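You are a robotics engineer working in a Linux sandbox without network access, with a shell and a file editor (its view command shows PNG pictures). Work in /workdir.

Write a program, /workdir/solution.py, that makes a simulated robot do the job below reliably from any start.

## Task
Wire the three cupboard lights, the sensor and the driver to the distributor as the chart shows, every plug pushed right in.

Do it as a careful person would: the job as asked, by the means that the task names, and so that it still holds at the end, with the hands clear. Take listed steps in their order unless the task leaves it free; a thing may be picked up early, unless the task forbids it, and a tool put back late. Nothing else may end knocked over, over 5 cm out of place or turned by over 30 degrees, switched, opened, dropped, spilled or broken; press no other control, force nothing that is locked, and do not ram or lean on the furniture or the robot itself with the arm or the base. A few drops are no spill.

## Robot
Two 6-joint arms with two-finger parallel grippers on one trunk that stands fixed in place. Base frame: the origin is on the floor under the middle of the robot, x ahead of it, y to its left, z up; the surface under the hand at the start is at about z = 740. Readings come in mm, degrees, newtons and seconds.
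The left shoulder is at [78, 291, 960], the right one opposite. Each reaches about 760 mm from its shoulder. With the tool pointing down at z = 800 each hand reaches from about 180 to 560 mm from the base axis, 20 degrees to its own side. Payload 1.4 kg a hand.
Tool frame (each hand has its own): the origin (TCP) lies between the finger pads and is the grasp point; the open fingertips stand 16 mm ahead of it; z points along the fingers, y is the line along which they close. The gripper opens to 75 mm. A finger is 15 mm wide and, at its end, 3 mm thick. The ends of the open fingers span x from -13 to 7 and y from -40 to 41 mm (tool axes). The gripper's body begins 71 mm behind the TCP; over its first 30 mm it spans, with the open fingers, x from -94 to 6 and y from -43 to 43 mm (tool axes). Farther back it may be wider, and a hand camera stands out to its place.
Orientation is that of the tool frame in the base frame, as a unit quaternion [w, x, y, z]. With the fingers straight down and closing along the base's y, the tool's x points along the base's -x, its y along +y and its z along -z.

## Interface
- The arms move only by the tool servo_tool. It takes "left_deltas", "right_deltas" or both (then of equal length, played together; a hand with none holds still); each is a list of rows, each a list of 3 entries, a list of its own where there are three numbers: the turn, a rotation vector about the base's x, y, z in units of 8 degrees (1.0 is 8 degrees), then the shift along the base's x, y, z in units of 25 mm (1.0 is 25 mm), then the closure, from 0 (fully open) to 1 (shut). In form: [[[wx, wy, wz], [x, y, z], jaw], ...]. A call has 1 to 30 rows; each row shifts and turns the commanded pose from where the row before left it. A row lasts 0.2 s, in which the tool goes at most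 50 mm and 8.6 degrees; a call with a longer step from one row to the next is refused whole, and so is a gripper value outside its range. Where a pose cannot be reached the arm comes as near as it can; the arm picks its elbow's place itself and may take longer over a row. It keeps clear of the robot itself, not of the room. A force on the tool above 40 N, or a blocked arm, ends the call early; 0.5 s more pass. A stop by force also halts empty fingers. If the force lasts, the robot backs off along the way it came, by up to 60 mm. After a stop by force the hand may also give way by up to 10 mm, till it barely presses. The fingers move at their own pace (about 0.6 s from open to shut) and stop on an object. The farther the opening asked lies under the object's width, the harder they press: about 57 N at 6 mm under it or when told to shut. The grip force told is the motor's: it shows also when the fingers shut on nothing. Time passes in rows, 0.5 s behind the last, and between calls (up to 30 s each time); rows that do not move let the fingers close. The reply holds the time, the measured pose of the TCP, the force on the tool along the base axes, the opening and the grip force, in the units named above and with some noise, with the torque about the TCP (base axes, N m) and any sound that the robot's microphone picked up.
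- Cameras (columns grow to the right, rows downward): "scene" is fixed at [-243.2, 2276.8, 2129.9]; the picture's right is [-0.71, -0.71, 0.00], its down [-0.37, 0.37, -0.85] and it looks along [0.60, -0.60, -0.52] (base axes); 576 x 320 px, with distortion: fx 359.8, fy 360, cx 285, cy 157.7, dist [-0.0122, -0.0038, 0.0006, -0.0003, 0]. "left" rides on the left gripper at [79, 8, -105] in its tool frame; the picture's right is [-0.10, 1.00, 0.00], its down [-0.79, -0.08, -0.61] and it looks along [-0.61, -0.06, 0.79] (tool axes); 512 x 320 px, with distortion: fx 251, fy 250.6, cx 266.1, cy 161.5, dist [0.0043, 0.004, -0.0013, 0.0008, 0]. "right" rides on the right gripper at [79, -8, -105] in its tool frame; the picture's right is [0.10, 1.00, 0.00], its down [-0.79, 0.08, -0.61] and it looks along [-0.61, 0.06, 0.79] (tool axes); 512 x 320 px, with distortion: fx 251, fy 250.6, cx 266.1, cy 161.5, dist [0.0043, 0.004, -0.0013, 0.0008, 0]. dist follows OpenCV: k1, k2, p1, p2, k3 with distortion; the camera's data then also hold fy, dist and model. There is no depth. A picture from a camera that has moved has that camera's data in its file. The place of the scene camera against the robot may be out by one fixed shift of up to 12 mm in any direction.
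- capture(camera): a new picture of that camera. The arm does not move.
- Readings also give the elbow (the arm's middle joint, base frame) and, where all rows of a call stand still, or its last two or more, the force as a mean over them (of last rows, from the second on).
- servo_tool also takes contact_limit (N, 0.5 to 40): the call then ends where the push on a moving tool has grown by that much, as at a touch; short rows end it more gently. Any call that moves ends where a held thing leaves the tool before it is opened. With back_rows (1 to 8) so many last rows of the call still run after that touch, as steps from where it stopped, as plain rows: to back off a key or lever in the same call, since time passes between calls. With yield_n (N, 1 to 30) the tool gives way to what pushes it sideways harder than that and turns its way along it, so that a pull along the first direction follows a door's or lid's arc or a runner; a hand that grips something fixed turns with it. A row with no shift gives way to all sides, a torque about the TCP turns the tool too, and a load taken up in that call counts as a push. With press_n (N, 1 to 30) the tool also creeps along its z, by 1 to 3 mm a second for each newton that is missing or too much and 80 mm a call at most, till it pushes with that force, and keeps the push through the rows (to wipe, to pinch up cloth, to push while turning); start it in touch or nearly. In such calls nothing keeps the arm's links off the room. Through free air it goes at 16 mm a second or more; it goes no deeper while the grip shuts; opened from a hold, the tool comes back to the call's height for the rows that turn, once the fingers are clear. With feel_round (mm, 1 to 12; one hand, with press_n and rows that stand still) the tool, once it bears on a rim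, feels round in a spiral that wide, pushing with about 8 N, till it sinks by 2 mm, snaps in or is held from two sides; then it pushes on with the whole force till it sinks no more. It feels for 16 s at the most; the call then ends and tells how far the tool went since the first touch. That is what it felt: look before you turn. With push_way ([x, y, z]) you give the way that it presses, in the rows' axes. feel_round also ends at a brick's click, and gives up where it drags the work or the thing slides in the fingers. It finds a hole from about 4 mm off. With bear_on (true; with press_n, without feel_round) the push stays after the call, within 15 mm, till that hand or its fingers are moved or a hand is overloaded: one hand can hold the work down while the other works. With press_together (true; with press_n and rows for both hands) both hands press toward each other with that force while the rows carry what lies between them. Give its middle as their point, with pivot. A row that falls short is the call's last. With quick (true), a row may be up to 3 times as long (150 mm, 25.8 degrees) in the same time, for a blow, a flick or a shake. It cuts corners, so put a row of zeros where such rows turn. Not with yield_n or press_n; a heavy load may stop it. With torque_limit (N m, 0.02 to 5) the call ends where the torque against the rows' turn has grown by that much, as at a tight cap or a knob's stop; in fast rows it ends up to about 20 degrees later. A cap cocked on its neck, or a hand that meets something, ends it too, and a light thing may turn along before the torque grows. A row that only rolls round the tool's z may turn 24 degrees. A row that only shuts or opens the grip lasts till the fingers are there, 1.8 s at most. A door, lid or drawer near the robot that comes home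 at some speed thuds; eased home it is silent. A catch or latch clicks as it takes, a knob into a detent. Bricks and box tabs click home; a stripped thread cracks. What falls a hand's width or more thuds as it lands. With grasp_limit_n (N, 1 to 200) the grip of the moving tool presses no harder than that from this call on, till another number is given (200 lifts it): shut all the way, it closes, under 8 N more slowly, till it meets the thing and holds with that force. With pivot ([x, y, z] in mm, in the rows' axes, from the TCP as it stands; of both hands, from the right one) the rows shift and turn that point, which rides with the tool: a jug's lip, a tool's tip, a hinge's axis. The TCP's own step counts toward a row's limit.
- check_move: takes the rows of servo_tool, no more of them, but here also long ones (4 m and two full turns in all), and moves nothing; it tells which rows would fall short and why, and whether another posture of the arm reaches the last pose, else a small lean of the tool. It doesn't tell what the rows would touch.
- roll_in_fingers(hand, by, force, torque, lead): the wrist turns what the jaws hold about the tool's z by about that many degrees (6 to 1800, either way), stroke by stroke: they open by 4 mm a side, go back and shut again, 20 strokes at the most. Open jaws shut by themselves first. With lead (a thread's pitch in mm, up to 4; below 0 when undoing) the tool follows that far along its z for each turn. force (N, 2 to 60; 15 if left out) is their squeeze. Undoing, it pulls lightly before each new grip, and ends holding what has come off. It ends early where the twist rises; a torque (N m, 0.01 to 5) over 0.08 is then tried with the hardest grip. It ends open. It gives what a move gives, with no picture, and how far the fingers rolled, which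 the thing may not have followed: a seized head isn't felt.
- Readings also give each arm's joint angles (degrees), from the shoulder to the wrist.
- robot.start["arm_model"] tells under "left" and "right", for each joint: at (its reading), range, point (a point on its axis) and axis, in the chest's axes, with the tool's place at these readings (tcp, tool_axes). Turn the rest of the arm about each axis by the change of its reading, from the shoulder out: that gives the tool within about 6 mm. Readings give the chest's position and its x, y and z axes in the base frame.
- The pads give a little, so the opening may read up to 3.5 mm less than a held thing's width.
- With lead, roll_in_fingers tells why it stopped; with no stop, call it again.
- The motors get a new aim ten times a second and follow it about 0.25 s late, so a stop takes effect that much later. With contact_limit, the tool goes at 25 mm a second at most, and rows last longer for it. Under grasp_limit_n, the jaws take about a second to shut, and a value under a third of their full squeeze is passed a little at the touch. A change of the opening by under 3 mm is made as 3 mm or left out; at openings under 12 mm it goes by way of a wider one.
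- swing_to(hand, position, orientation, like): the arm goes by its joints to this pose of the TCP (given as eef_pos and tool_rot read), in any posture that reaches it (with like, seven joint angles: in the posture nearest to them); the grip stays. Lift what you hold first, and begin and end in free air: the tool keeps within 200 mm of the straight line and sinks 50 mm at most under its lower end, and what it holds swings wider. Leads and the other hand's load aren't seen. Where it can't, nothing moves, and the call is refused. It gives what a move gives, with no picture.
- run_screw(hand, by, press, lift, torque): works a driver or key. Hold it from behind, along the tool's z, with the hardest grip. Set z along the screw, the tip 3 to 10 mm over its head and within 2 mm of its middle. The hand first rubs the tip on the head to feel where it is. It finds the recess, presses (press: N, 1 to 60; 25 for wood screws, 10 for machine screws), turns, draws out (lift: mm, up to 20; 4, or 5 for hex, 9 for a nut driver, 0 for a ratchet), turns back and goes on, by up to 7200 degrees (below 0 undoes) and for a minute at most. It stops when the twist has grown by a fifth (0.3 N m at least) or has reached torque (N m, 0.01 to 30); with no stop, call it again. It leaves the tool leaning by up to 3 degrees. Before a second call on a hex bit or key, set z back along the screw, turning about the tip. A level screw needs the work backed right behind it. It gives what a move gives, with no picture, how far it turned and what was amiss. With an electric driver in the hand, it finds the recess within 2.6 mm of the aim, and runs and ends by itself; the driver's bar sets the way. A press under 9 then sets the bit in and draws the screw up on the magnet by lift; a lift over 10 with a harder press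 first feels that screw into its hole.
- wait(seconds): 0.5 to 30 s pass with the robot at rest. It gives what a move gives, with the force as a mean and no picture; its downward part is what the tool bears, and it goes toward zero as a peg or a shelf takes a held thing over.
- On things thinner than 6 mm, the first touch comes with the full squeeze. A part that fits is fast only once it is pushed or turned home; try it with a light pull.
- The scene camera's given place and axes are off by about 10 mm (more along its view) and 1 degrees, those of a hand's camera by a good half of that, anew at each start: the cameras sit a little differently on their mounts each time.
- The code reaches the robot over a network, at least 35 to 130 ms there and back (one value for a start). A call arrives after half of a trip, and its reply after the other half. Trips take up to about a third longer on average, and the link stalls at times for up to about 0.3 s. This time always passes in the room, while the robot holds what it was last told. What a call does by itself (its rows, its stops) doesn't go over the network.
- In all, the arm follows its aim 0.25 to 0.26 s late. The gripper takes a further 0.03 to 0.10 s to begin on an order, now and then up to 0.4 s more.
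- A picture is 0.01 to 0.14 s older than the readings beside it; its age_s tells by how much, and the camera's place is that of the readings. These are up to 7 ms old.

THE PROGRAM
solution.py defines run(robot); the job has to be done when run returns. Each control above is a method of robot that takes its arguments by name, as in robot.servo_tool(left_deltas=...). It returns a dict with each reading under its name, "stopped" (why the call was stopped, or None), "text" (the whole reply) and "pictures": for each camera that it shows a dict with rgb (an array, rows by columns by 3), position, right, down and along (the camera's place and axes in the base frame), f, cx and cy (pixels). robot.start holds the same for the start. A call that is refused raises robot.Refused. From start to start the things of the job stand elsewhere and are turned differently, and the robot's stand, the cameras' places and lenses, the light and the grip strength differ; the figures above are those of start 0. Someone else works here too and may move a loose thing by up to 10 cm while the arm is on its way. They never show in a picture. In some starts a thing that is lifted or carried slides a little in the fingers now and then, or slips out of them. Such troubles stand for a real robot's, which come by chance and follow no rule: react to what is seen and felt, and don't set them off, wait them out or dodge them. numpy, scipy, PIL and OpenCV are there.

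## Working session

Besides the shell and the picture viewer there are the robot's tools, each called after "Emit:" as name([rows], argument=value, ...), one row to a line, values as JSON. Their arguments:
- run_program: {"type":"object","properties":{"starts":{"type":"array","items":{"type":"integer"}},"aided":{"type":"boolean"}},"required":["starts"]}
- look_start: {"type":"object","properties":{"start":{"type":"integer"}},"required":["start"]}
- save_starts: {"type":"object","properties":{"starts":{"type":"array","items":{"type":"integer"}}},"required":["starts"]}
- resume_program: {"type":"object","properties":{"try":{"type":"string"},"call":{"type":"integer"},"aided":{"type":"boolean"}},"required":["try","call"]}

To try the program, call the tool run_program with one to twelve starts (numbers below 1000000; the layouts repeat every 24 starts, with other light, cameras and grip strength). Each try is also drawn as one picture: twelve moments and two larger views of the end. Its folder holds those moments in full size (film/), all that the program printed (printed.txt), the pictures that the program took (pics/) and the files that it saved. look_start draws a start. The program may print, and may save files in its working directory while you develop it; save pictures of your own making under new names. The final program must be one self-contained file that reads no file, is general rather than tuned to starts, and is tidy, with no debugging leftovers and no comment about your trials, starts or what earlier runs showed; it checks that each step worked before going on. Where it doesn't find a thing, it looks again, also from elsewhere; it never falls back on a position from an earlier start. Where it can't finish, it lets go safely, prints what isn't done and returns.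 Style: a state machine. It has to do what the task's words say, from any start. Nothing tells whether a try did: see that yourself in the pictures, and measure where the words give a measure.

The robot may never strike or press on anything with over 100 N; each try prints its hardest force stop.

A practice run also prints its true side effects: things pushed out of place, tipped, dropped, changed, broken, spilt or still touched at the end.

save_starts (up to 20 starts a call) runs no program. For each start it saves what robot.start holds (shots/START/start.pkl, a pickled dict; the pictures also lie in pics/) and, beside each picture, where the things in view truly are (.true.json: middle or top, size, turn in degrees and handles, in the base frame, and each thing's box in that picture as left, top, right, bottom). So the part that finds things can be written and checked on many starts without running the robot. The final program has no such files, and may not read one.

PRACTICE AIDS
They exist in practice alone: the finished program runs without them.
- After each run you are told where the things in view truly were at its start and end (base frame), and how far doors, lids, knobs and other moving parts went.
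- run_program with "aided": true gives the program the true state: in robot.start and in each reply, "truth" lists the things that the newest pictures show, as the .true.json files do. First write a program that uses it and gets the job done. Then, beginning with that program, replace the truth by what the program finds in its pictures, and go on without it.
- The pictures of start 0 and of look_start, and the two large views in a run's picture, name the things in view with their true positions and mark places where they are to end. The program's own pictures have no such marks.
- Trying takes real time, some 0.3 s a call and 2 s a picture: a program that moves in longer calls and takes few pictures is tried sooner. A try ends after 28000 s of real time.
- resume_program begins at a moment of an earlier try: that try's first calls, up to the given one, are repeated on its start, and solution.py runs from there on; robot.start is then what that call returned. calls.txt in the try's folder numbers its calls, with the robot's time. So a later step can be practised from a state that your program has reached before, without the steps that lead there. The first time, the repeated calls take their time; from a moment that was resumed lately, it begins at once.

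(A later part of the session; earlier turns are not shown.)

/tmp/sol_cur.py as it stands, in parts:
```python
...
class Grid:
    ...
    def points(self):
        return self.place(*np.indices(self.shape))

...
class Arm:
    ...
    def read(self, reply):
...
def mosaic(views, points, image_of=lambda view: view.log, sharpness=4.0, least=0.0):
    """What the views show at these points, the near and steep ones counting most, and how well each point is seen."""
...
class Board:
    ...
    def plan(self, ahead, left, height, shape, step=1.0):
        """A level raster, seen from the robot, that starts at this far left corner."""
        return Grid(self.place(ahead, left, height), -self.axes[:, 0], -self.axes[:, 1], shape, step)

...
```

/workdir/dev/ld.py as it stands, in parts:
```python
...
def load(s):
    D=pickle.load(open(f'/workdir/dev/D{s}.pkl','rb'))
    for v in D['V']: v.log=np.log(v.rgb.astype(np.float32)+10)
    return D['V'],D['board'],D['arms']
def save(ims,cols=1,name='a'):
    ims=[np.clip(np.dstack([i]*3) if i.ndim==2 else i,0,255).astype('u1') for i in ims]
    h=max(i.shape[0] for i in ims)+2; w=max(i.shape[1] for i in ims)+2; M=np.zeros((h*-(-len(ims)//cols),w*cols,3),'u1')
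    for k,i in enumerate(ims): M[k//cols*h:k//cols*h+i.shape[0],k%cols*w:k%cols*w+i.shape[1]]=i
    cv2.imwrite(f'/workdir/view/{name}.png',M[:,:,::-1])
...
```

```bash
cd /workdir && cat dev/exp5.py dev/exp6a.py dev/exp7.py dev/hooks.py dev/build.py dev/cache.py dev/ld.py dev/truth.py dev/t1.py dev/t2.py dev/rp.py dev/lg.sh dev/an3.py
```

```text
CRUISE = TABLE + 110.0
OVERVIEW = ((300, 330, 960, 0, -5), (330, 150, 980, 0, 10), (370, 220, 950, 0, 28), (380, 20, 950, -20, 22), (290, 60, 920, -30, 0))
def run(robot):
    rig=Rig(robot); survey=Survey(rig.arms); parked=set(); V=[]
    def travel(arm,tcp,tool):
        at,rot=arm.true_pose(); poses=[]
        if at[2]<CRUISE-15: poses.append((vec(at[:2],CRUISE),rot))
        if tcp[2]<CRUISE-15: poses.append((vec(tcp[:2],CRUISE),tool))
        poses=[p for p in poses if arm.solve(*p)[1]<1]
        rig.move(arm,*poses,(tcp,tool))
    def visit(arm,tcp,tool,tag):
        q,miss=arm.solve(tcp,tool)
        if miss>0.5 or arm.chain.room(q)<3: note('unreachable',arm.hand,tag,tcp); return None
        for other in rig.arms:
            if other is not arm and other not in parked:
                travel(other,vec(230,430*other.side,1000),tool_axes(30*other.side)); parked.add(other)
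        parked.discard(arm); travel(arm,tcp,tool); v=rig.look(arm); v.tag=tag; V.append(v); return v
    for arm in rig.arms:
        V.append(View(robot.start['pictures'][arm.hand],arm)); V[-1].tag='start'
    for arm in rig.arms:
        for x,y,z,h,t in OVERVIEW: visit(arm,vec(x,y*arm.side,z),tool_axes(h*arm.side,t),'over')
        note('mount',find_mount(arm,[v for v in V if v.arm is arm]) or find_mount(arm,[v for v in V if v.arm is arm][:3]) or find_mount(arm,[v for v in V if v.arm is arm][3:]))
    for v in V: v.update(); survey.add(v)
    note('fit',survey.fit())
    board,fit=Board.find(V); note('board',board.origin,board.heading,fit)
    robot.D=D=dict(V=V,survey=survey,board=board,rig=rig); globals()['D']=D
    for arm in rig.arms[::-1]:
        arm.jaw=1.0; s=arm.side; mid=30
        for a,l,z,h,t,tag in [(-90,mid+s*u,830,0,30,'sock') for u in (260,130,0,-100)]+[(-130,mid+s*u,840,h,20,'turn') for u,h in ((330,s*80),(250,s*45),(120,-s*50),(0,-s*85))]:
            v=visit(arm,board.place(a,l,z),tool_axes(board.heading+h,t),tag)
            if v: survey.add(v)
        for a,l in [(-60,330),(-140,330),(-220,330),(-220,100),(-140,100),(-60,100)]:
            v=visit(arm,board.place(a,mid+s*l,850),tool_axes(board.heading,0),'lead')
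            if v: survey.add(v)
        arm.jaw=0.0
        for a,l,z,h,t in [(-110,220,960,0,52),(-60,150,930,10,58)]:
            visit(arm,board.place(a,l,z),tool_axes(board.heading+h,t),'chart')
    note('fit',survey.fit())
    for v in V: v.update()
    note('agree',board.refine(V,[*LAMPS,*TERMINALS.values()]))
    for arm in rig.arms: note(arm.model)
    arm=rig.arms[0]
    for l in (200,100):
        tcp,tool=board.place(-50,l,790),tool_axes(board.heading,30)
        if visit(arm,tcp,tool,'near'): note('settled',rig.settle(arm,tcp,tool,(2,.7,.7),board.axes))
    travel(arm,vec(230,430*arm.side,1000),tool_axes(30*arm.side))
_survey = run
def grasp_pose(plug, tilt, back=-8.0, low=-5.0):
    tool = tool_axes(plug.heading, tilt)
    return plug.place(back, 0, low) - tool @ FINGERTIP, tool
def run(robot):
    _survey(robot)
    rig, board, V = D['rig'], D['board'], D['V']; arm = rig.arms[0]
    def say(tag):
        r = _CALLS[-1][2]; at, rot = arm.true_pose()
        note(tag, 'tcp', board.local(at).round(1), 'cmd-read', (arm.chain.forward(arm.aim)[0] - arm.chain.forward(arm.q)[0]).round(1), 'F', arm.force, 'gap', arm.gap, r.get('left_grasp_force'), '|', [l for l in r['text'].splitlines() if not l.startswith(('left', 'right', 'chest', 't:'))])
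    plugs = Scan([v for v in V if v.tag == 'lead'], board).plugs(WHITE)[:6]
    plug = min(plugs, key=lambda p: norm(p.centre[:2] - [290, 320])); note(plug)
    tcp, tool = grasp_pose(plug, 30)
    arm.jaw = 1 - 30 / 75
    rig.move(arm, (vec(tcp[:2], 870), tool), (tcp + 45 * UP, tool))
    v = rig.look(arm); plug = Scan([v], board).sharpen(plug); note(plug)
    tcp, tool = grasp_pose(plug, 30)
    rig.move(arm, (tcp + 14 * UP, tool), speed=15); note(rig.settle(arm, tcp + 12 * UP, tool, (1.2, 1.5, 2), plug.axes)); say('above')
    v = rig.look(arm); note(Scan([v], board).sharpen(plug))
    rig.follow(arm, rig.path(arm, [(tcp - 1.0 * UP, tool)], 4), contact_limit=6); say('down')
    v = rig.look(arm); note(Scan([v], board).sharpen(plug), 'tip', (v.tcp + v.tool @ FINGERTIP - plug.centre) @ plug.axes)
    rig.grip(arm, 0); say('shut')
    v = rig.look(arm); note(Scan([v], board).sharpen(plug), 'tip', (v.tcp + v.tool @ FINGERTIP - plug.centre) @ plug.axes)
    hold = (plug.centre - v.tcp) @ v.tool; note('hold', hold)
    at, rot = arm.true_pose()
    rig.move(arm, (at + 25 * UP, rot), speed=12); say('up'); rig.look(arm)
    rig.move(arm, (at + 60 * UP, rot), speed=20); rig.look(arm)
    tool = tool_axes(board.heading, 30)
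    rig.move(arm, (board.place(-90, 297, 800) - tool @ hold, tool), speed=25); rig.look(arm)
    rig.move(arm, (board.place(-45, 297, 790) - tool @ hold, tool), speed=15); rig.look(arm)
    rig.move(arm, (board.place(-32, 297, 771) - tool @ hold, tool), speed=10)
    note(rig.settle(arm, board.place(-30, 297, 771) - tool @ hold, tool, (2, .7, .7), board.axes)); say('front'); rig.look(arm)
    rig.robot.capture(camera='scene')
    hold = hold * [1, 0, 1]
    def state(tag):
        r = _CALLS[-1][2]; at, rot = arm.true_pose(); tcp, _, points, axes = arm.chain.forward(arm.q)
        F, M = vec(r['left_ft_force']), vec(r['left_ft_torque'])
        note(tag, 'plug', board.local(at + rot @ hold).round(1), 'rot', np.degrees(rotvec_of(rot @ tool.T)).round(1), 'F', F, 'lag', (arm.aim - arm.q).round(1), 'off', norm(arm.chain.forward(arm.aim)[0] - tcp).round(), [l for l in r['text'].splitlines() if not l.startswith(('left', 'right', 'chest', 't:', 'stop'))])
    def pose(depth, left=296.5, height=771): return board.place(depth, left, height) - tool @ hold, tool
    K = vec(80, 80, 80, 10, 10, 10)
    def push(force, **k):
        at, rot = arm.true_pose()
        q = arm.solve(at + rot @ hold - tool @ hold, tool, arm.q)[0]
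        tcp, _, points, axes = arm.chain.forward(q)
        tau = np.cross(axes, (tcp + tool @ hold - points) / 1000) @ board.axes[:, 0]
        aim = q + np.degrees(force * tau / K)
        stopped = rig.play(arm, list(np.linspace(arm.aim, aim, 4)[1:]) + [aim] * 2, **k); state(f'push {force}'); return stopped
_survey = run
def run(robot):
    _survey(robot)
    rig, board, V = D['rig'], D['board'], D['V']; arm = rig.arms[0]
    def say(tag):
        at, rot = arm.true_pose(); note(tag, 'tip', board.local(at + rot @ [0.5, 0, 16]).round(1), 'F', arm.force, 'gap', arm.gap, 'lag', (arm.aim - arm.q).round(1))
    scan = Scan([v for v in V if v.tag == 'lead'], board)
    right, left = sorted(scan.plugs(BLACK)[:2], key=lambda p: p.centre[1]); note(right, board.local(right.centre), left, board.local(left.centre))
    out = -board.axes[:, 0]
    def go(tip, tool, speed, off=(0.5, 0, 16)): rig.follow(arm, rig.path(arm, [(tip - tool @ off, tool)], speed))
    # press and drag
    tool = tool_axes(board.heading - 90, 0, 15); arm.jaw = 1.0
    go(right.centre + 110 * UP, tool, 35); go(right.centre + 40 * UP, tool, 20); rig.look(arm)
    go(right.centre + 11 * UP, tool, 8); rig.settle(arm, right.centre + 11 * UP - tool @ [0.5, 0, 16], tool, (1, 2, 2), board.axes); say('over')
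    go(right.centre + 2 * UP, tool, 3); say('press'); rig.look(arm)
    go(right.centre + 2 * UP + 45 * out, tool, 4); say('dragged'); rig.look(arm)
    go(right.centre + 50 * UP + 45 * out, tool, 12); rig.look(arm)
    # wedge
    tool = tool_axes(board.heading + 90, 0, -14); arm.jaw = 1 - 22 / 75; l = board.local(left.centre)[1]; off = (0.5, -13.5, 16)
    go(right.centre + 120 * UP + 45 * out, arm.true_pose()[1], 30)
    go(board.place(-8, l, 860), tool, 35, off); go(board.place(-8, l, 780), tool, 20, off); rig.look(arm)
    go(board.place(-7, l, 755.5), tool, 6, off); rig.settle(arm, board.place(-7, l, 755.5) - tool @ off, tool, (1, 2, 1), board.axes); say('beside')
    go(board.place(-1, l, 755.5), tool, 2, off); say('touch'); rig.look(arm)
    go(board.place(-3, l, 746), tool, 2, off); say('down'); rig.look(arm)
    rig.grip(arm, 0); say('shut'); rig.look(arm)
    go(board.place(-20, l, 765), tool, 5, off); say('lift'); rig.look(arm)
    tool = tool_axes(board.heading + 70, 0, 0)
    go(board.place(-55, l - 10, 760), tool, 10); go(board.place(-55, l - 10, 743), tool, 4); rig.grip(arm, 24)
    go(board.place(-55, l - 10, 830), tool, 15); rig.look(arm)
    rig.move(arm, (vec(230, 430, 1000), tool_axes(30)))
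    # red
    arm = rig.arms[1]; red = scan.plugs(RED)[0]; note(red); arm.jaw = 1 - 26 / 75
    tool = tool_axes(red.heading - 180, 0)
    go(red.centre + 110 * UP, tool, 35); go(red.centre + 15 * UP, tool, 20); go(red.centre - 4 * UP, tool, 5); say('red down'); rig.grip(arm, 0); say('shut')
    go(red.centre + 15 * UP, tool, 6)
    d = -70; goal = red.centre - 130 * level(red.heading) + 122 * level(red.heading + d / 2); tool = tool_axes(red.heading - 180 + d, 0); note('goal', goal, red.heading + d)
    go(goal + 15 * UP, tool, 10); go(goal - 4 * UP, tool, 5); say('laid'); rig.look(arm); rig.grip(arm, 26); rig.look(arm)
    go(goal + 90 * UP, tool, 15); v = rig.look(arm); note(Scan([v], board).plugs(RED, goal, 60)[:1])
    rig.move(arm, (vec(330, -150, 950), tool_axes(0))); rig.look(arm)
# ---- development hooks ----
import pickle as _pk, time as _tm, traceback as _tb, glob as _gl, os as _os
_LOG = []; _CALLS = []; _T = [0.0]
def note(*a):
    _LOG.append(f"[{len(_CALLS)} {_T[0]:.0f}s] " + " ".join(str(x) for x in a))
def _history(folder):
    """start and calls of an earlier try, each picture with the name of its file"""
    start, calls = _pk.load(open(f"{folder}/calls.pkl", "rb"))
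    files = sorted([f for f in _gl.glob(f"{folder}/pics/*.png") if not _os.path.basename(f).startswith("000_")], key=lambda f: int(_os.path.basename(f).split("_")[0]))
    own = [p for c in calls if not isinstance(c[2], str) for p in c[2]["pictures"].values() if "file" not in p]
    for p, f in zip(own, files[len(files) - len(own):]):
        p["file"] = f
    return start, calls
class _End(BaseException):
    pass
class _Rec:
    def __init__(s, r, resume=None):
        s._r = r; s._old = []
        s.Refused = r.Refused if r else type("Refused", (Exception,), {})
        if resume:
            s.start, s._old = _history(resume[0]); s._old = s._old[:resume[1]]
        else:
            s.start = r.start
    def __getattr__(s, n):
        def f(**k):
            if len(_CALLS) < len(s._old):
                name, kw, c = s._old[len(_CALLS)]
                if name != n or set(kw) != set(k):
                    note("DIVERGED", name, list(kw), n, list(k)); print(_LOG[-1]); raise _End()
                _CALLS.append((name, kw, c))
                if isinstance(c, str): raise s.Refused(c)
                r = dict(c); r["pictures"] = {h: dict(p, rgb=cv2.imread(p["file"])[:, :, ::-1].copy()) for h, p in c["pictures"].items()}
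            elif s._r is None:
                raise _End()
            else:
                try:
                    r = getattr(s._r, n)(**k)
                except s._r.Refused as e:
                    _CALLS.append((n, k, str(e))); raise
                c = dict(r); c["pictures"] = {h: {a: b for a, b in p.items() if a != "rgb"} for h, p in r.get("pictures", {}).items()}
                _CALLS.append((n, k, c))
            _T[0] = r.get("t", _T[0])
            if r.get("stopped"): note("  stopped:", r["stopped"][:110])
            return r
        return f
_run = run
def run(robot):
    np.set_printoptions(precision=2, suppress=True, linewidth=220)
    rec = _Rec(robot, _RESUME)
    try:
        _run(rec)
    except (Exception, _End):
        note(_tb.format_exc()); print(_tb.format_exc()[-600:])
    note("cpu", _tm.process_time())
    _pk.dump((dict(rec.start), _CALLS), open("calls.pkl", "wb")); open("log.txt", "w").write("\n".join(_LOG) + "\n")
import glob,sys,re
# build.py final | build.py dev [experiment.py|-] [run n]
def source(extra=None,final=False,resume=None):
    parts=[open(f).read().rstrip('\n')+'\n' for f in sorted(glob.glob('/workdir/src/*.py'))]
    s='\n\n'.join(parts)
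    if final: return ''.join(l for l in s.splitlines(True) if not l.rstrip().endswith('#DBG'))
    if extra and extra!='-':
        for e in extra.split(','): s+='\n\n'+open(e).read()
    return s+f'\n\n_RESUME = {resume!r}\n'+open('/workdir/dev/hooks.py').read()
if __name__=='__main__':
    a=sys.argv+[None]*3
    s=source(a[2],a[1]=='final',('/workdir/runs/'+a[3],int(a[4])) if a[3] else None); compile(s,'solution.py','exec'); open('/workdir/solution.py','w').write(s); print(len(s.splitlines()),'lines')
import sys; sys.path.insert(0,'/workdir/dev')
from rp import *
for run in sys.argv[1:]:
    m=module(extra='dev/exp5.py'); f=Fake(run)
    try: m._run(f)
    except (End,m.Trouble): pass
    print(run,*[l[7:] for l in m._LOG if 'tips' in l or 'mount' in l]); print('    ',[l[7:] for l in m._LOG if 'board' in l][-1]); 
    for a in m.D['rig'].arms: print('    ',a.model)
    D=m.D; 
    for v in D['V']: v.update()
    D=dict(V=D['V'],board=D['board'],arms=D['rig'].arms)
    for v in D['V']: v.log=None
    pickle.dump(D,open(f'dev/D{run.split("start")[1]}.pkl','wb'))
import sys; sys.path.insert(0,'/workdir/dev')
from rp import *
import time,json
m=module(); globals().update({k:v for k,v in m.__dict__.items() if not k.startswith('_')})
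def load(s):
    D=pickle.load(open(f'/workdir/dev/D{s}.pkl','rb'))
    for v in D['V']: v.log=np.log(v.rgb.astype(np.float32)+10)
    return D['V'],D['board'],D['arms']
def save(ims,cols=1,name='a'):
    ims=[np.clip(np.dstack([i]*3) if i.ndim==2 else i,0,255).astype('u1') for i in ims]
    h=max(i.shape[0] for i in ims)+2; w=max(i.shape[1] for i in ims)+2; M=np.zeros((h*-(-len(ims)//cols),w*cols,3),'u1')
    for k,i in enumerate(ims): M[k//cols*h:k//cols*h+i.shape[0],k%cols*w:k%cols*w+i.shape[1]]=i
    cv2.imwrite(f'/workdir/view/{name}.png',M[:,:,::-1])
def zoom(i,k): return cv2.resize(np.ascontiguousarray(i),None,fx=k,fy=k,interpolation=cv2.INTER_CUBIC)
import json,glob,re
def true_plugs(s):
    T={}
    for f in glob.glob(f'/workdir/shots/{s%24}/pics/*.true.json'):
        for t in json.load(open(f))['things']:
            if 'plug' in t['name']: T[tuple(t['centre'])]=t['name'].split()[0]
    return T
exec(open('/workdir/dev/ld.py').read()); exec(open('/workdir/dev/truth.py').read())
out=[]
for s in (2,4,5,8,9,13,14,20,0):
    V,b,A=load(s); W=[v for v in V if v.tag=='lead']; t=time.time()
    S=Scan(W,b); t1=time.time()-t; g=b.plan(20,520,746.5,(310,900)); c,q=S.picture(g); im=np.clip(60+150*(c@[[1,1,1],[-.4,-.4,1],[1,-.4,-.4]]),0,255).astype('u1')
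    T=true_plugs(s); E=[]; print(s,end=' ')
    for col,n in zip(COLOURS,(6,2,1)):
        P=S.plugs(col); print(col,' '.join(f'{p.fit:.2f}' for p in P[:n]),'|',' '.join(f'{p.fit:.2f}' for p in P[n:n+3]),end='  ')
        for k,p in enumerate(P):
            pts=np.array(g.cell(p.place(np.array([-13,13,23,13,-13]),np.array([7,7,0,-7,-7]))))[::-1].T
            cv2.polylines(im,[np.int32(pts*8)],True,(0,255,0) if k<n else (255,255,0),1,cv2.LINE_AA,3)
            if k<n:
                tt=[c for c in T if T[c]==col and norm(vec(c)-p.centre)<25]
                if tt: E.append((p.place((PIN[col]-10)/2)[:2],min(tt,key=lambda c:norm(vec(c)-p.centre))[:2]))
    a,c=map(np.array,zip(*E)); M=cv2.estimateAffinePartial2D(a,c,method=cv2.LMEDS)[0]; r=a@M[:,:2].T+M[:,2]-c
    print('\n    t',round(t1,2),round(time.time()-t,1),len(a),'res',np.abs(r).max(0),r.std(0)); out.append(im)
save(out,2)
exec(open('/workdir/dev/ld.py').read())
for s in (0,2,4,5,9,13,14,6,16):
    V,b,A=load(s); W=[v for v in V if v.tag=='chart']
    for v in W:
        m._LOG.clear(); t=time.time(); r=read_chart(v,b,V); print(s,v.arm.hand,r and list(r.values()),round(time.time()-t,1),' '.join(l.split('] ',1)[1].strip() for l in m._LOG if 'digit' in l or s==14)[:330])
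"""replay helpers: load(run) -> fake robot; module(run or None) -> namespace"""
import pickle,glob,sys,os,cv2,numpy as np
sys.path.insert(0,'/workdir/dev')
np.set_printoptions(precision=2,suppress=True,linewidth=220)
class End(BaseException): pass
class Fake:
    class Refused(Exception): pass
    def __init__(s,run,limit=None):
        s.start,s.calls=pickle.load(open(f'{run}/calls.pkl','rb')); s.i=0; s.limit=limit or len(s.calls); s.run=run
        s.pics=sorted([f for f in glob.glob(f'{run}/pics/*.png') if not os.path.basename(f).startswith('000_')],key=lambda f:int(os.path.basename(f).split('_')[0])); s.k=0
    def __getattr__(s,n):
        def f(**k):
            if s.i>=s.limit: raise End()
            name,kw,r=s.calls[s.i]
            if name!=n or set(kw)!=set(k): print('diverged at',s.i,name,n); raise End()
            s.i+=1
            if isinstance(r,str): raise s.Refused(r)
            r=dict(r); r['pictures']={h:dict(p) for h,p in r['pictures'].items()}
            for h,p in r['pictures'].items():
                assert h in s.pics[s.k],(h,s.pics[s.k]); p['rgb']=cv2.imread(s.pics[s.k])[:,:,::-1].copy(); s.k+=1
            return r
        return f
def module(run=None,extra=None):
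    import build,types
    m=types.ModuleType('sol'); sys.modules['sol']=m
    src=open(f'{run}/solution.py').read() if run else build.source(extra if extra else '/workdir/dev/norun.py')
    open('/tmp/sol_cur.py','w').write(src)
    exec(compile(src,'/tmp/sol_cur.py','exec'),m.__dict__); return m
#!/bin/bash
# lg.sh run from_call [width]
awk -F'[][ ]' -v n=$2 '!/^\[/ || $2>=n' /workdir/runs/$1/log.txt | grep -v '   settle' | cut -c1-${3:-260}
import json,glob,numpy as np
for s in range(24):
    T={}
    for f in glob.glob(f'/workdir/shots/{s}/pics/*.true.json'):
        for t in json.load(open(f))['things']: T[(t['name'],tuple(t['centre']))]=t
    red=[t for k,t in T.items() if k[0]=='red lead']
    if not red: print(s,'no red'); continue
    c=np.array(red[0]['corners']); a=c[c[:,2]>769]; a=a[a[:,0].argmax()] if len(a) else None
    if a is None or s==11: print(s,'?'); continue
    x0=min((482,532),key=lambda x:abs(x-a[0])); y0=min((29,-21,-71),key=lambda y:abs(y-145-a[1]))
    out=[]
    for k,t in sorted(T.items()):
        if 'plug' in k[0]: out.append(f"{k[0][0]}({k[1][0]-x0:.0f},{k[1][1]-y0:.0f}{'' if k[1][2]<747 else ',z%.0f t%d'%(k[1][2],t['tilt'])})")
    print(s,x0,y0,' '.join(out))
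```

View /workdir/start0/pics/000_scene.png

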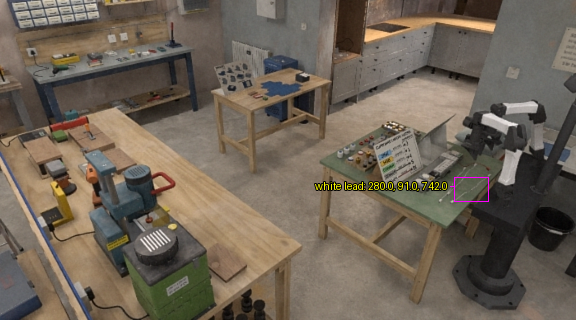

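```bash
cd /workdir && ls view runs/012_start0 runs/008_start0 shots shots/0; cat dev/exp6.py
```

```text
runs/008_start0:
calls.pkl
calls.txt
film
film.png
log.txt
pics
printed.txt
solution.py

runs/012_start0:
calls.pkl
calls.txt
film
film.png
log.txt
pics
printed.txt
solution.py

shots:
0
1
10
11
12
13
14
15
16
17
18
19
2
20
21
22
23
24
25
26
27
28
29
3
30
31
32
33
34
35
4
5
6
7
8
9

shots/0:
pics
start.pkl

view:
a.png
b.png
c.png
_survey = run
def grasp_pose(plug, tilt, back=-8.0, low=-5.0):
    tool = tool_axes(plug.heading, tilt)
    return plug.place(back, 0, low) - tool @ FINGERTIP, tool
def run(robot):
    _survey(robot)
    rig, board, V = D['rig'], D['board'], D['V']; arm = rig.arms[0]
    def say(tag):
        r = _CALLS[-1][2]; at, rot = arm.true_pose()
        note(tag, 'tcp', board.local(at).round(1), 'cmd-read', (arm.chain.forward(arm.aim)[0] - arm.chain.forward(arm.q)[0]).round(1), 'F', arm.force, 'gap', arm.gap, r.get('left_grasp_force'), '|', [l for l in r['text'].splitlines() if not l.startswith(('left', 'right', 'chest', 't:'))])
    plugs = Scan([v for v in V if v.tag == 'lead'], board).plugs(WHITE)[:6]
    plug = min(plugs, key=lambda p: norm(p.centre[:2] - [290, 320])); note(plug)
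    tcp, tool = grasp_pose(plug, 30)
    arm.jaw = 1 - 30 / 75
    rig.move(arm, (vec(tcp[:2], 870), tool), (tcp + 45 * UP, tool))
    v = rig.look(arm); plug = Scan([v], board).sharpen(plug); note(plug)
    tcp, tool = grasp_pose(plug, 30)
    rig.move(arm, (tcp + 14 * UP, tool), speed=15); note(rig.settle(arm, tcp + 12 * UP, tool, (1.2, 1.5, 2), plug.axes)); say('above')
    v = rig.look(arm); note(Scan([v], board).sharpen(plug))
    rig.follow(arm, rig.path(arm, [(tcp - 1.0 * UP, tool)], 4), contact_limit=6); say('down')
    v = rig.look(arm); note(Scan([v], board).sharpen(plug), 'tip', (v.tcp + v.tool @ FINGERTIP - plug.centre) @ plug.axes)
    rig.grip(arm, 0); say('shut')
    v = rig.look(arm); note(Scan([v], board).sharpen(plug), 'tip', (v.tcp + v.tool @ FINGERTIP - plug.centre) @ plug.axes)
    hold = (plug.centre - v.tcp) @ v.tool; note('hold', hold)
    at, rot = arm.true_pose()
    rig.move(arm, (at + 25 * UP, rot), speed=12); say('up'); rig.look(arm)
    rig.move(arm, (at + 60 * UP, rot), speed=20); rig.look(arm)
    tool = tool_axes(board.heading, 30)
    rig.move(arm, (board.place(-90, 297, 800) - tool @ hold, tool), speed=25); rig.look(arm)
    rig.move(arm, (board.place(-45, 297, 790) - tool @ hold, tool), speed=15); rig.look(arm)
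    rig.move(arm, (board.place(-32, 297, 771) - tool @ hold, tool), speed=10)
    note(rig.settle(arm, board.place(-30, 297, 771) - tool @ hold, tool, (2, .7, .7), board.axes)); say('front'); rig.look(arm)
    rig.robot.capture(camera='scene')
    hold = hold * [1, 0, 1]
    def state(tag):
        r = _CALLS[-1][2]; at, rot = arm.true_pose(); tcp, _, points, axes = arm.chain.forward(arm.q)
        F, M = vec(r['left_ft_force']), vec(r['left_ft_torque'])
        note(tag, 'plug', board.local(at + rot @ hold).round(1), 'rot', np.degrees(rotvec_of(rot @ tool.T)).round(1), 'F', F, 'lag', (arm.aim - arm.q).round(1), 'off', norm(arm.chain.forward(arm.aim)[0] - tcp).round(), [l for l in r['text'].splitlines() if not l.startswith(('left', 'right', 'chest', 't:', 'stop'))])
    def pose(depth, left=296.5, height=771): return board.place(depth, left, height) - tool @ hold, tool
    K = vec(80, 80, 80, 10, 10, 10)
    def push(force, **k):
        at, rot = arm.true_pose()
        q = arm.solve(at + rot @ hold - tool @ hold, tool, arm.q)[0]
        tcp, _, points, axes = arm.chain.forward(q)
        tau = np.cross(axes, (tcp + tool @ hold - points) / 1000) @ board.axes[:, 0]
        aim = q + np.degrees(force * tau / K)
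        stopped = rig.play(arm, list(np.linspace(arm.aim, aim, 4)[1:]) + [aim] * 2, **k); state(f'push {force}'); return stopped
    rig.follow(arm, rig.path(arm, [pose(-25)], 2)); state('-25')
    rig.settle(arm, *pose(-25), (2, .5, .5), board.axes); state('front')
    for d in (-21, -17, -13):
        rig.follow(arm, rig.path(arm, [pose(d)], 2)); state(d)
    rig.look(arm)
    for f in (3, 5, 7, 9, 10, 11, 12, 13, 14, 15, *range(16, 30)):
        if push(f): break

    def aim_for(force):
        at, rot = arm.true_pose()
        q = arm.solve(at + rot @ hold - tool @ hold, tool, arm.q)[0]
        tcp, _, points, axes = arm.chain.forward(q)
        tau = np.cross(axes, (tcp + tool @ hold - points) / 1000) @ board.axes[:, 0]
        return q + np.degrees(force * tau / K)
    rig.play(arm, list(np.linspace(arm.aim, aim_for(22), 23)[1:])); note(_CALLS[-1][2]['stopped']); state('ramp22')
    rig.play(arm, list(np.linspace(arm.aim, aim_for(8), 7)[1:])); state('ramp8')
    for k in range(2):
        rig.play(arm, [arm.aim] * 20, press_n=30, push_way=board.axes[:, 0].tolist()); state('press30')
```

```bash
cd /workdir && cat > dev/t3.py <<'EOF'
exec(open('/workdir/dev/ld.py').read())
out=[]
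for s in map(int,sys.argv[1:]):
    V,b,A=load(s); W=[v for v in V if v.tag in('lead',)]
    g=b.plan(60,520,742,(320,900)); c,q=mosaic(W,g.points(),lambda v:v.rgb.astype(np.float32)); out.append(c)
save(out,2)
EOF
python3 dev/t3.py 0 2 4 5 9 13 14
```

```text
(no output)
```

View /workdir/view/a.png

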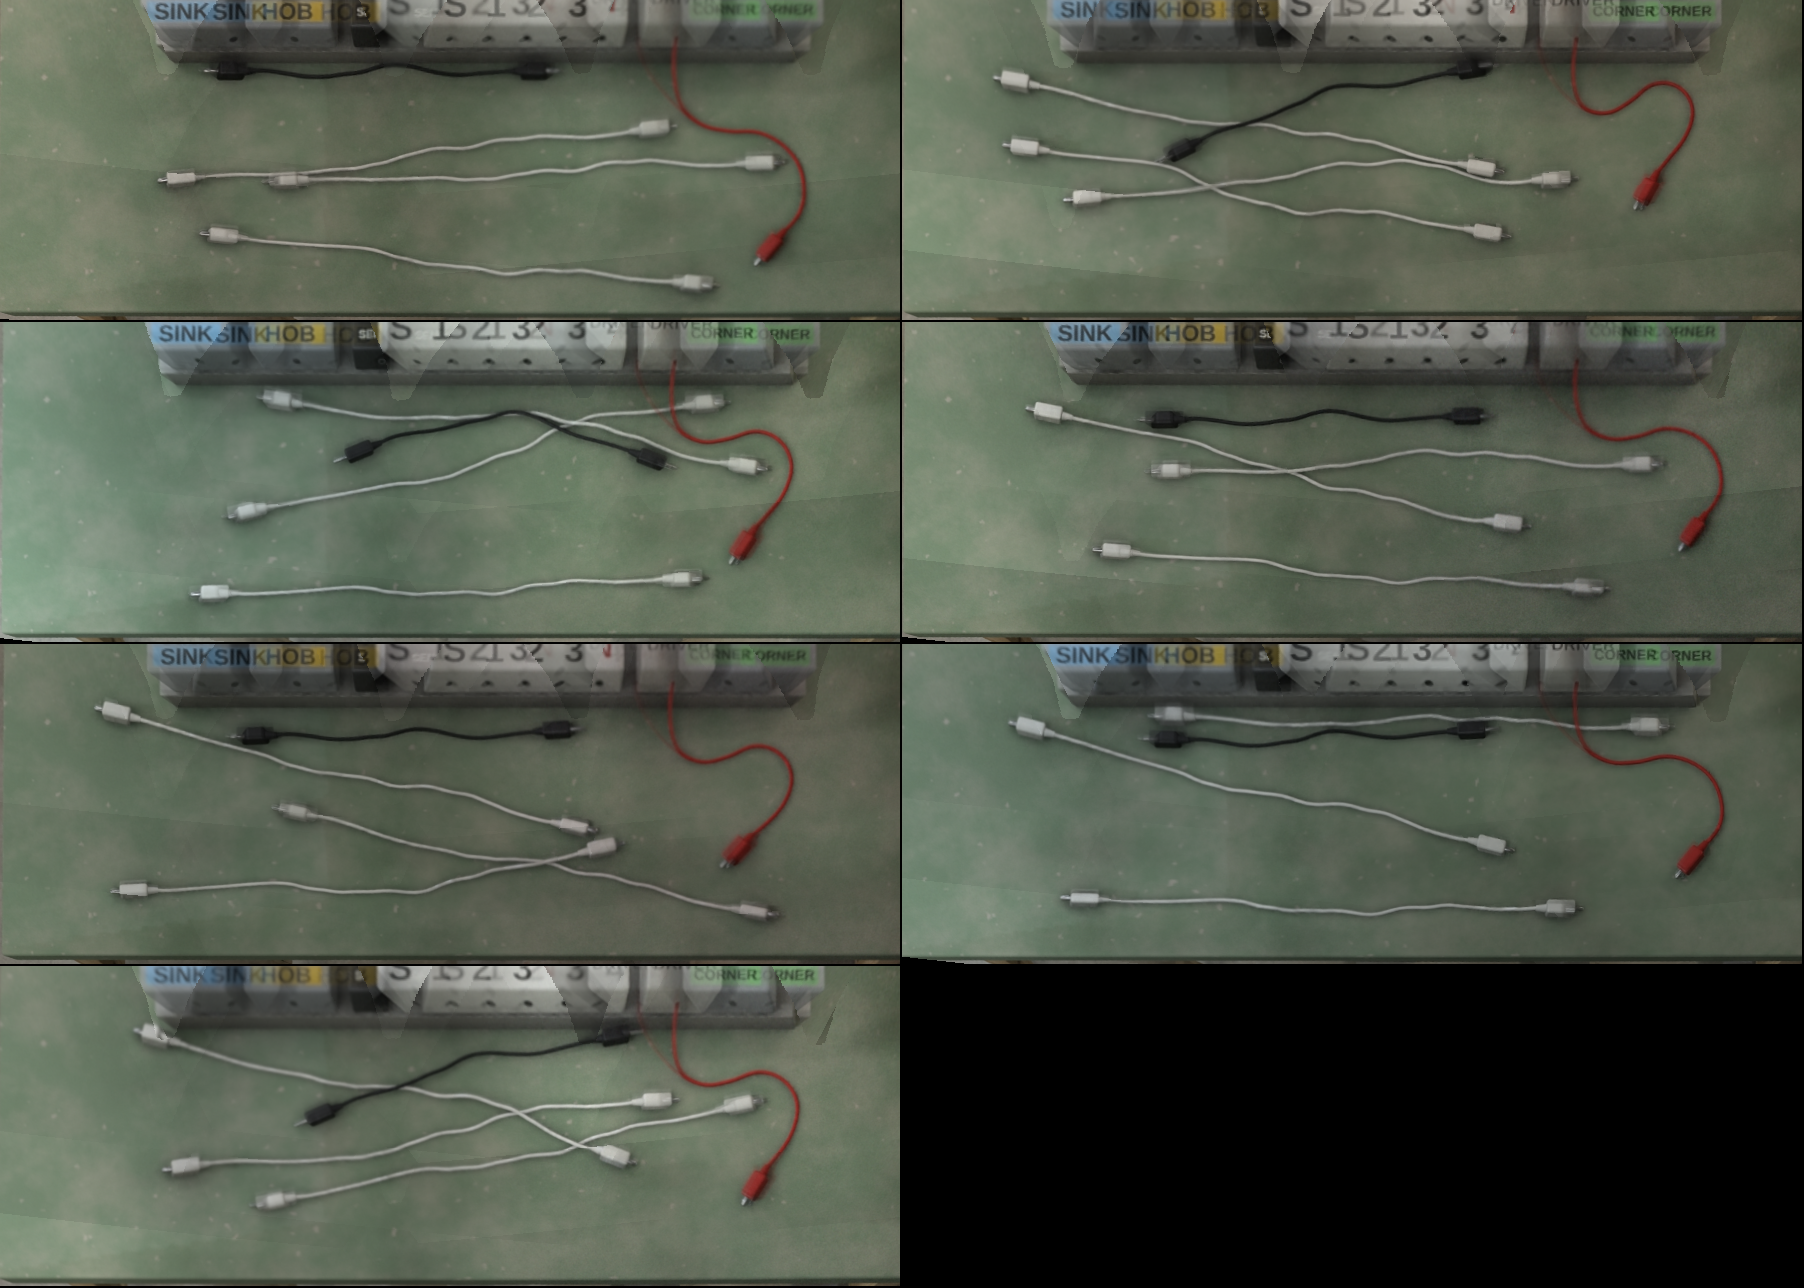

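View /workdir/runs/012_start0/film.png

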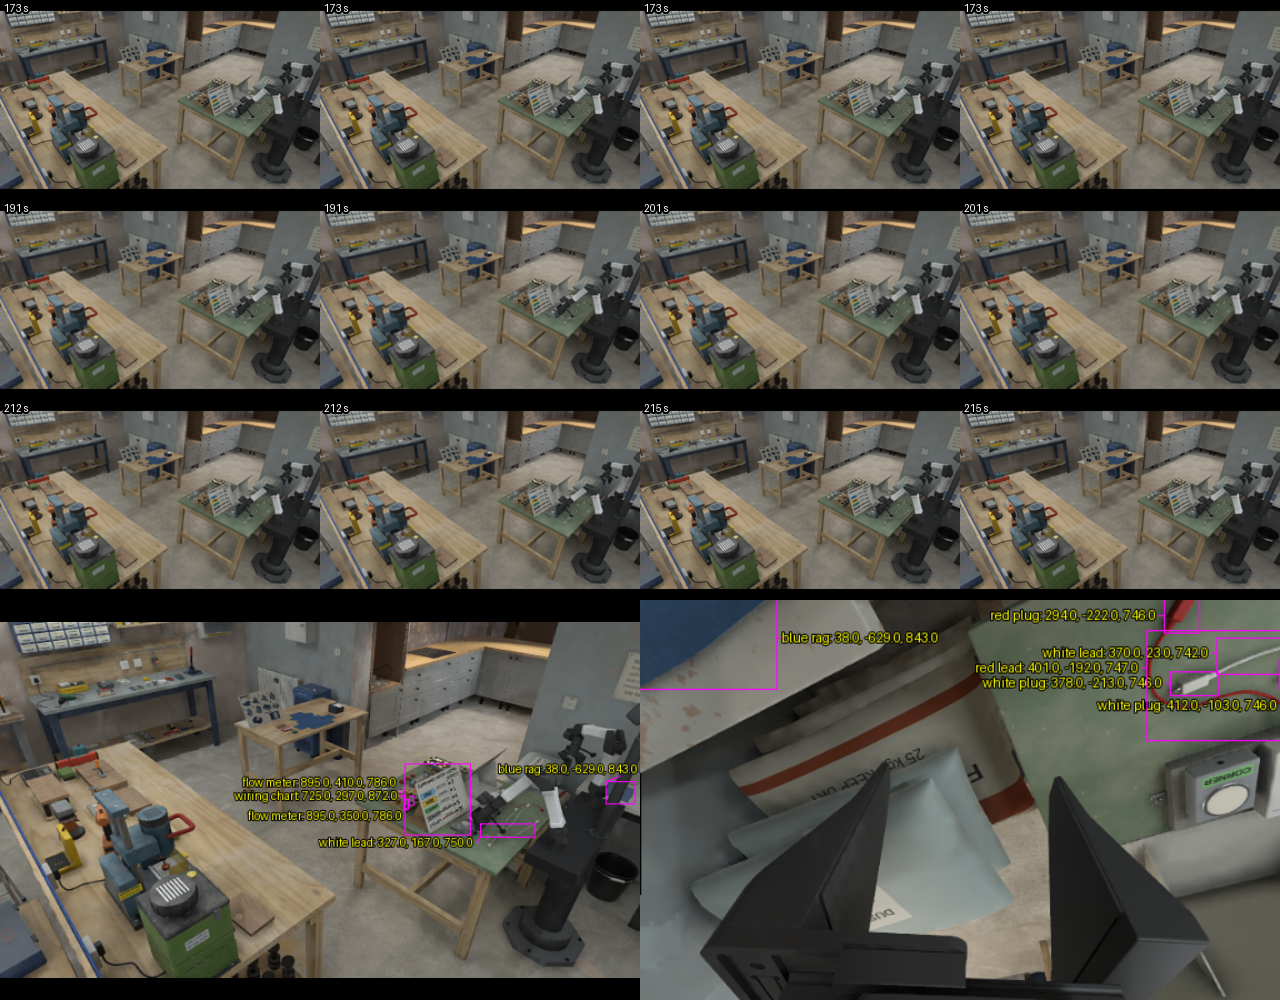

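```bash
cd /workdir && dev/lg.sh 012_start0 95 230 | tail -42; python3 - <<'EOF'
import pickle
s,c=pickle.load(open('/workdir/runs/012_start0/calls.pkl','rb'))
for n,k,r in c:
    if not isinstance(r,str) and 'snap' in r.get('text',''): print(r['text'], list(r)); break
EOF
```

```text
[95 132s] settled True
[96 136s] <white [295.  322.4 746.5] h83 f2.84>
[98 154s] <white [296.3 320.3 746.5] h83 f1.86>
[100 156s] True
[100 156s] above tcp [-175.9  288.   770.6] cmd-read [-2.2 -1.8 -2.8] F [-0.5 -0.6  0.2] gap 30.4 0.0 | []
[101 156s] <white [295.9 320.8 746.5] h82 f0.66>
[102 158s] down tcp [-176.9  287.5  760.1] cmd-read [-4.2  0.6 -5.5] F [-0.7 -0.7  6.1] gap 30.4 0.0 | []
[103 158s] <white [297.4 321.1 746.5] h82 f0.43> tip [-8.75  1.44 -3.62]
[104 160s] shut tcp [-176.8  287.6  760.1] cmd-read [-4.3  0.5 -5.6] F [-1.4 -1.2  5.9] gap 12.0 57.3 | []
[105 160s] <white [294.4 321.5 746.5] h88 f0.30> tip [-8.59  1.33 -3.67]
[105 160s] hold [-2.78 -1.31 17.13]
[106 161s] up tcp [-176.7  287.4  784.8] cmd-read [ 3.  -1.4  3.9] F [ 0.7  0.6 -2.1] gap 12.0 56.9 | []
[116 172s] True
[116 172s] front tcp [-40.3 298.6 784.1] cmd-read [-2.  -1.2 -1.7] F [-1.  -0.6  0.1] gap 12.0 57.0 | []
[119 191s] -25 plug [-24.4 296.3 771.2] rot [ 0.1 -0.3  0. ] F [-2.9  0.4  0.4] lag [ 0.1  0.6 -0.6  0.8  0.2  0.2] off 2.0 []
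[119 191s] front plug [-24.4 296.3 771.2] rot [ 0.1 -0.3  0. ] F [-2.9  0.4  0.4] lag [ 0.1  0.6 -0.6  0.8  0.2  0.2] off 2.0 []
[120 192s] -21 plug [-23.1 297.3 769.7] rot [0.1 0.3 0.2] F [-3.7 -0.4  0.3] lag [-0.1  0.6 -0.7  0.4 -0.5 -0.1] off 2.0 []
[121 194s] -17 plug [-21.9 296.9 770.1] rot [0.1 1.2 0.1] F [-5.   0.5  2.2] lag [ 0.2  0.6 -0.5  0.4 -0.4 -0. ] off 4.0 []
[122 196s] -13 plug [-20.3 296.8 770.1] rot [-0.   1.2  0.2] F [-6.8 -1.4  4.6] lag [ 0.   0.6 -0.5 -0.4 -0.4  0.2] off 4.0 []
[124 198s] push 3 plug [-17.8 297.7 769.3] rot [0.1 0.2 0.1] F [-5.2 -1.1  4.7] lag [-0.1 -0.9 -0.1 -4.5 -0.4 -0.1] off 25.0 []
[125 199s] push 5 plug [-17.2 297.6 769.6] rot [-0.1  0.   0.1] F [-9.3 -0.1  3.9] lag [ 0.1 -0.7 -1.3 -7.  -0.3 -0.1] off 45.0 []
[126 201s] push 7 plug [-13.8 297.3 769.9] rot [-0.1 -0.7 -0. ] F [-11.   -0.2   1.6] lag [ 0.1 -1.1 -2.  -8.8 -0.4 -0.1] off 61.0 []
[127 203s] push 9 plug [-11.8 297.8 769.9] rot [-0.2 -0.8  0.1] F [-14.4  -0.5   2.4] lag [  0.2  -1.1  -3.1 -11.1  -0.5  -0.1] off 81.0 ['heard: snap']
[128 204s] push 10 plug [-11.3 296.9 770. ] rot [-0.2 -0.4  0. ] F [-17.2  -1.2   5.8] lag [  0.1  -1.2  -3.4 -13.   -0.6  -0.2] off 92.0 []
[129 206s] push 11 plug [-10.9 297.3 770.3] rot [-0.3 -0.2  0. ] F [-16.8  -1.2   4.1] lag [  0.3  -1.3  -3.4 -14.8  -0.5   0. ] off 101.0 []
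[130 208s] push 12 plug [-10.5 297.2 770.6] rot [-0.3 -0.2  0.1] F [-19.9  -1.1   6.5] lag [  0.2  -1.5  -3.8 -16.1  -0.6  -0.1] off 110.0 []
[131 209s] push 13 plug [-10.3 297.2 770.8] rot [-0.3 -0.2  0.2] F [-22.5   0.    5.8] lag [  0.3  -1.6  -4.  -17.6  -0.8  -0.2] off 119.0 []
[132 211s] push 14 plug [ -9.9 297.3 770.9] rot [-0.3 -0.2  0.3] F [-22.6  -0.3   5.2] lag [  0.3  -1.8  -4.3 -18.9  -0.8  -0.2] off 129.0 []
[133 212s] push 15 plug [ -9.5 297.3 770.9] rot [-0.3 -0.2  0.3] F [-24.9  -0.2   6.2] lag [  0.3  -1.9  -4.6 -20.2  -0.9  -0.2] off 138.0 []
[134 215s]   stopped: stopped in row 5 (left hand): the arm was blocked; the commanded pose is now the measured one
[134 215s] push 17 plug [-14.4 296.7 769.8] rot [-0.3  1.1  0.2] F [ 0.6  0.3 -3.7] lag [0. 0. 0. 0. 0. 0.] off 0.0 []
[135 215s] cpu 17.521853973
t: 202.6
left_eef_pos: [463.2, 325.1, 786.8]
left_tool_rot: [0.288, 0.01, 0.957, 0.006]
left_ft_force: [-14.4, -0.5, 2.4]
left_mean force: [-14.93, -0.38, 2.63]
left_ft_torque: [0.04, 0.12, 0.01]
left_finger_gap: 12.0
left_grasp_force: 56.9
left_joint angles: [-3.8, 26.3, 0.0, 124.8, -4.5, 88.3, -4.5]
left_elbow: [195.9, 309.1, 1196.9]
right_eef_pos: [250.8, -436.1, 995.5]
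right_tool_rot: [0.035, 0.25, 0.967, 0.004]
right_ft_force: [-0.7, 0.6, 0.2]
right_mean force: [-0.5, 0.35, -0.48]
right_ft_torque: [-0.04, -0.02, 0.02]
right_finger_gap: 74.4
right_grasp_force: 0.1
right_joint angles: [-35.6, -1.9, 0.0, 102.4, 75.9, 88.1, -6.5]
right_elbow: [69.1, -305.8, 1223.9]
left joints allow a turn about the tool's z of: [110.0, -120.0]
chest position: [-0.2, 0.1, 960.1]
chest axes: [[1.0, 0.0, 0.0003], [0.0, 1.0, 0.0], [-0.0003, 0.0, 1.0]]
heard: snap ['stopped', 'text', 't', 'left_eef_pos', 'left_tool_rot', 'left_ft_force', 'left_mean force', 'left_ft_torque', 'left_finger_gap', 'left_grasp_force', 'left_joint angles', 'left_elbow', 'right_eef_pos', 'right_tool_rot', 'right_ft_force', 'right_mean force', 'right_ft_torque', 'right_finger_gap', 'right_grasp_force', 'right_joint angles', 'right_elbow', "left joints allow a turn about the tool's z of", 'chest position', 'chest axes', 'heard', 'pictures']
```

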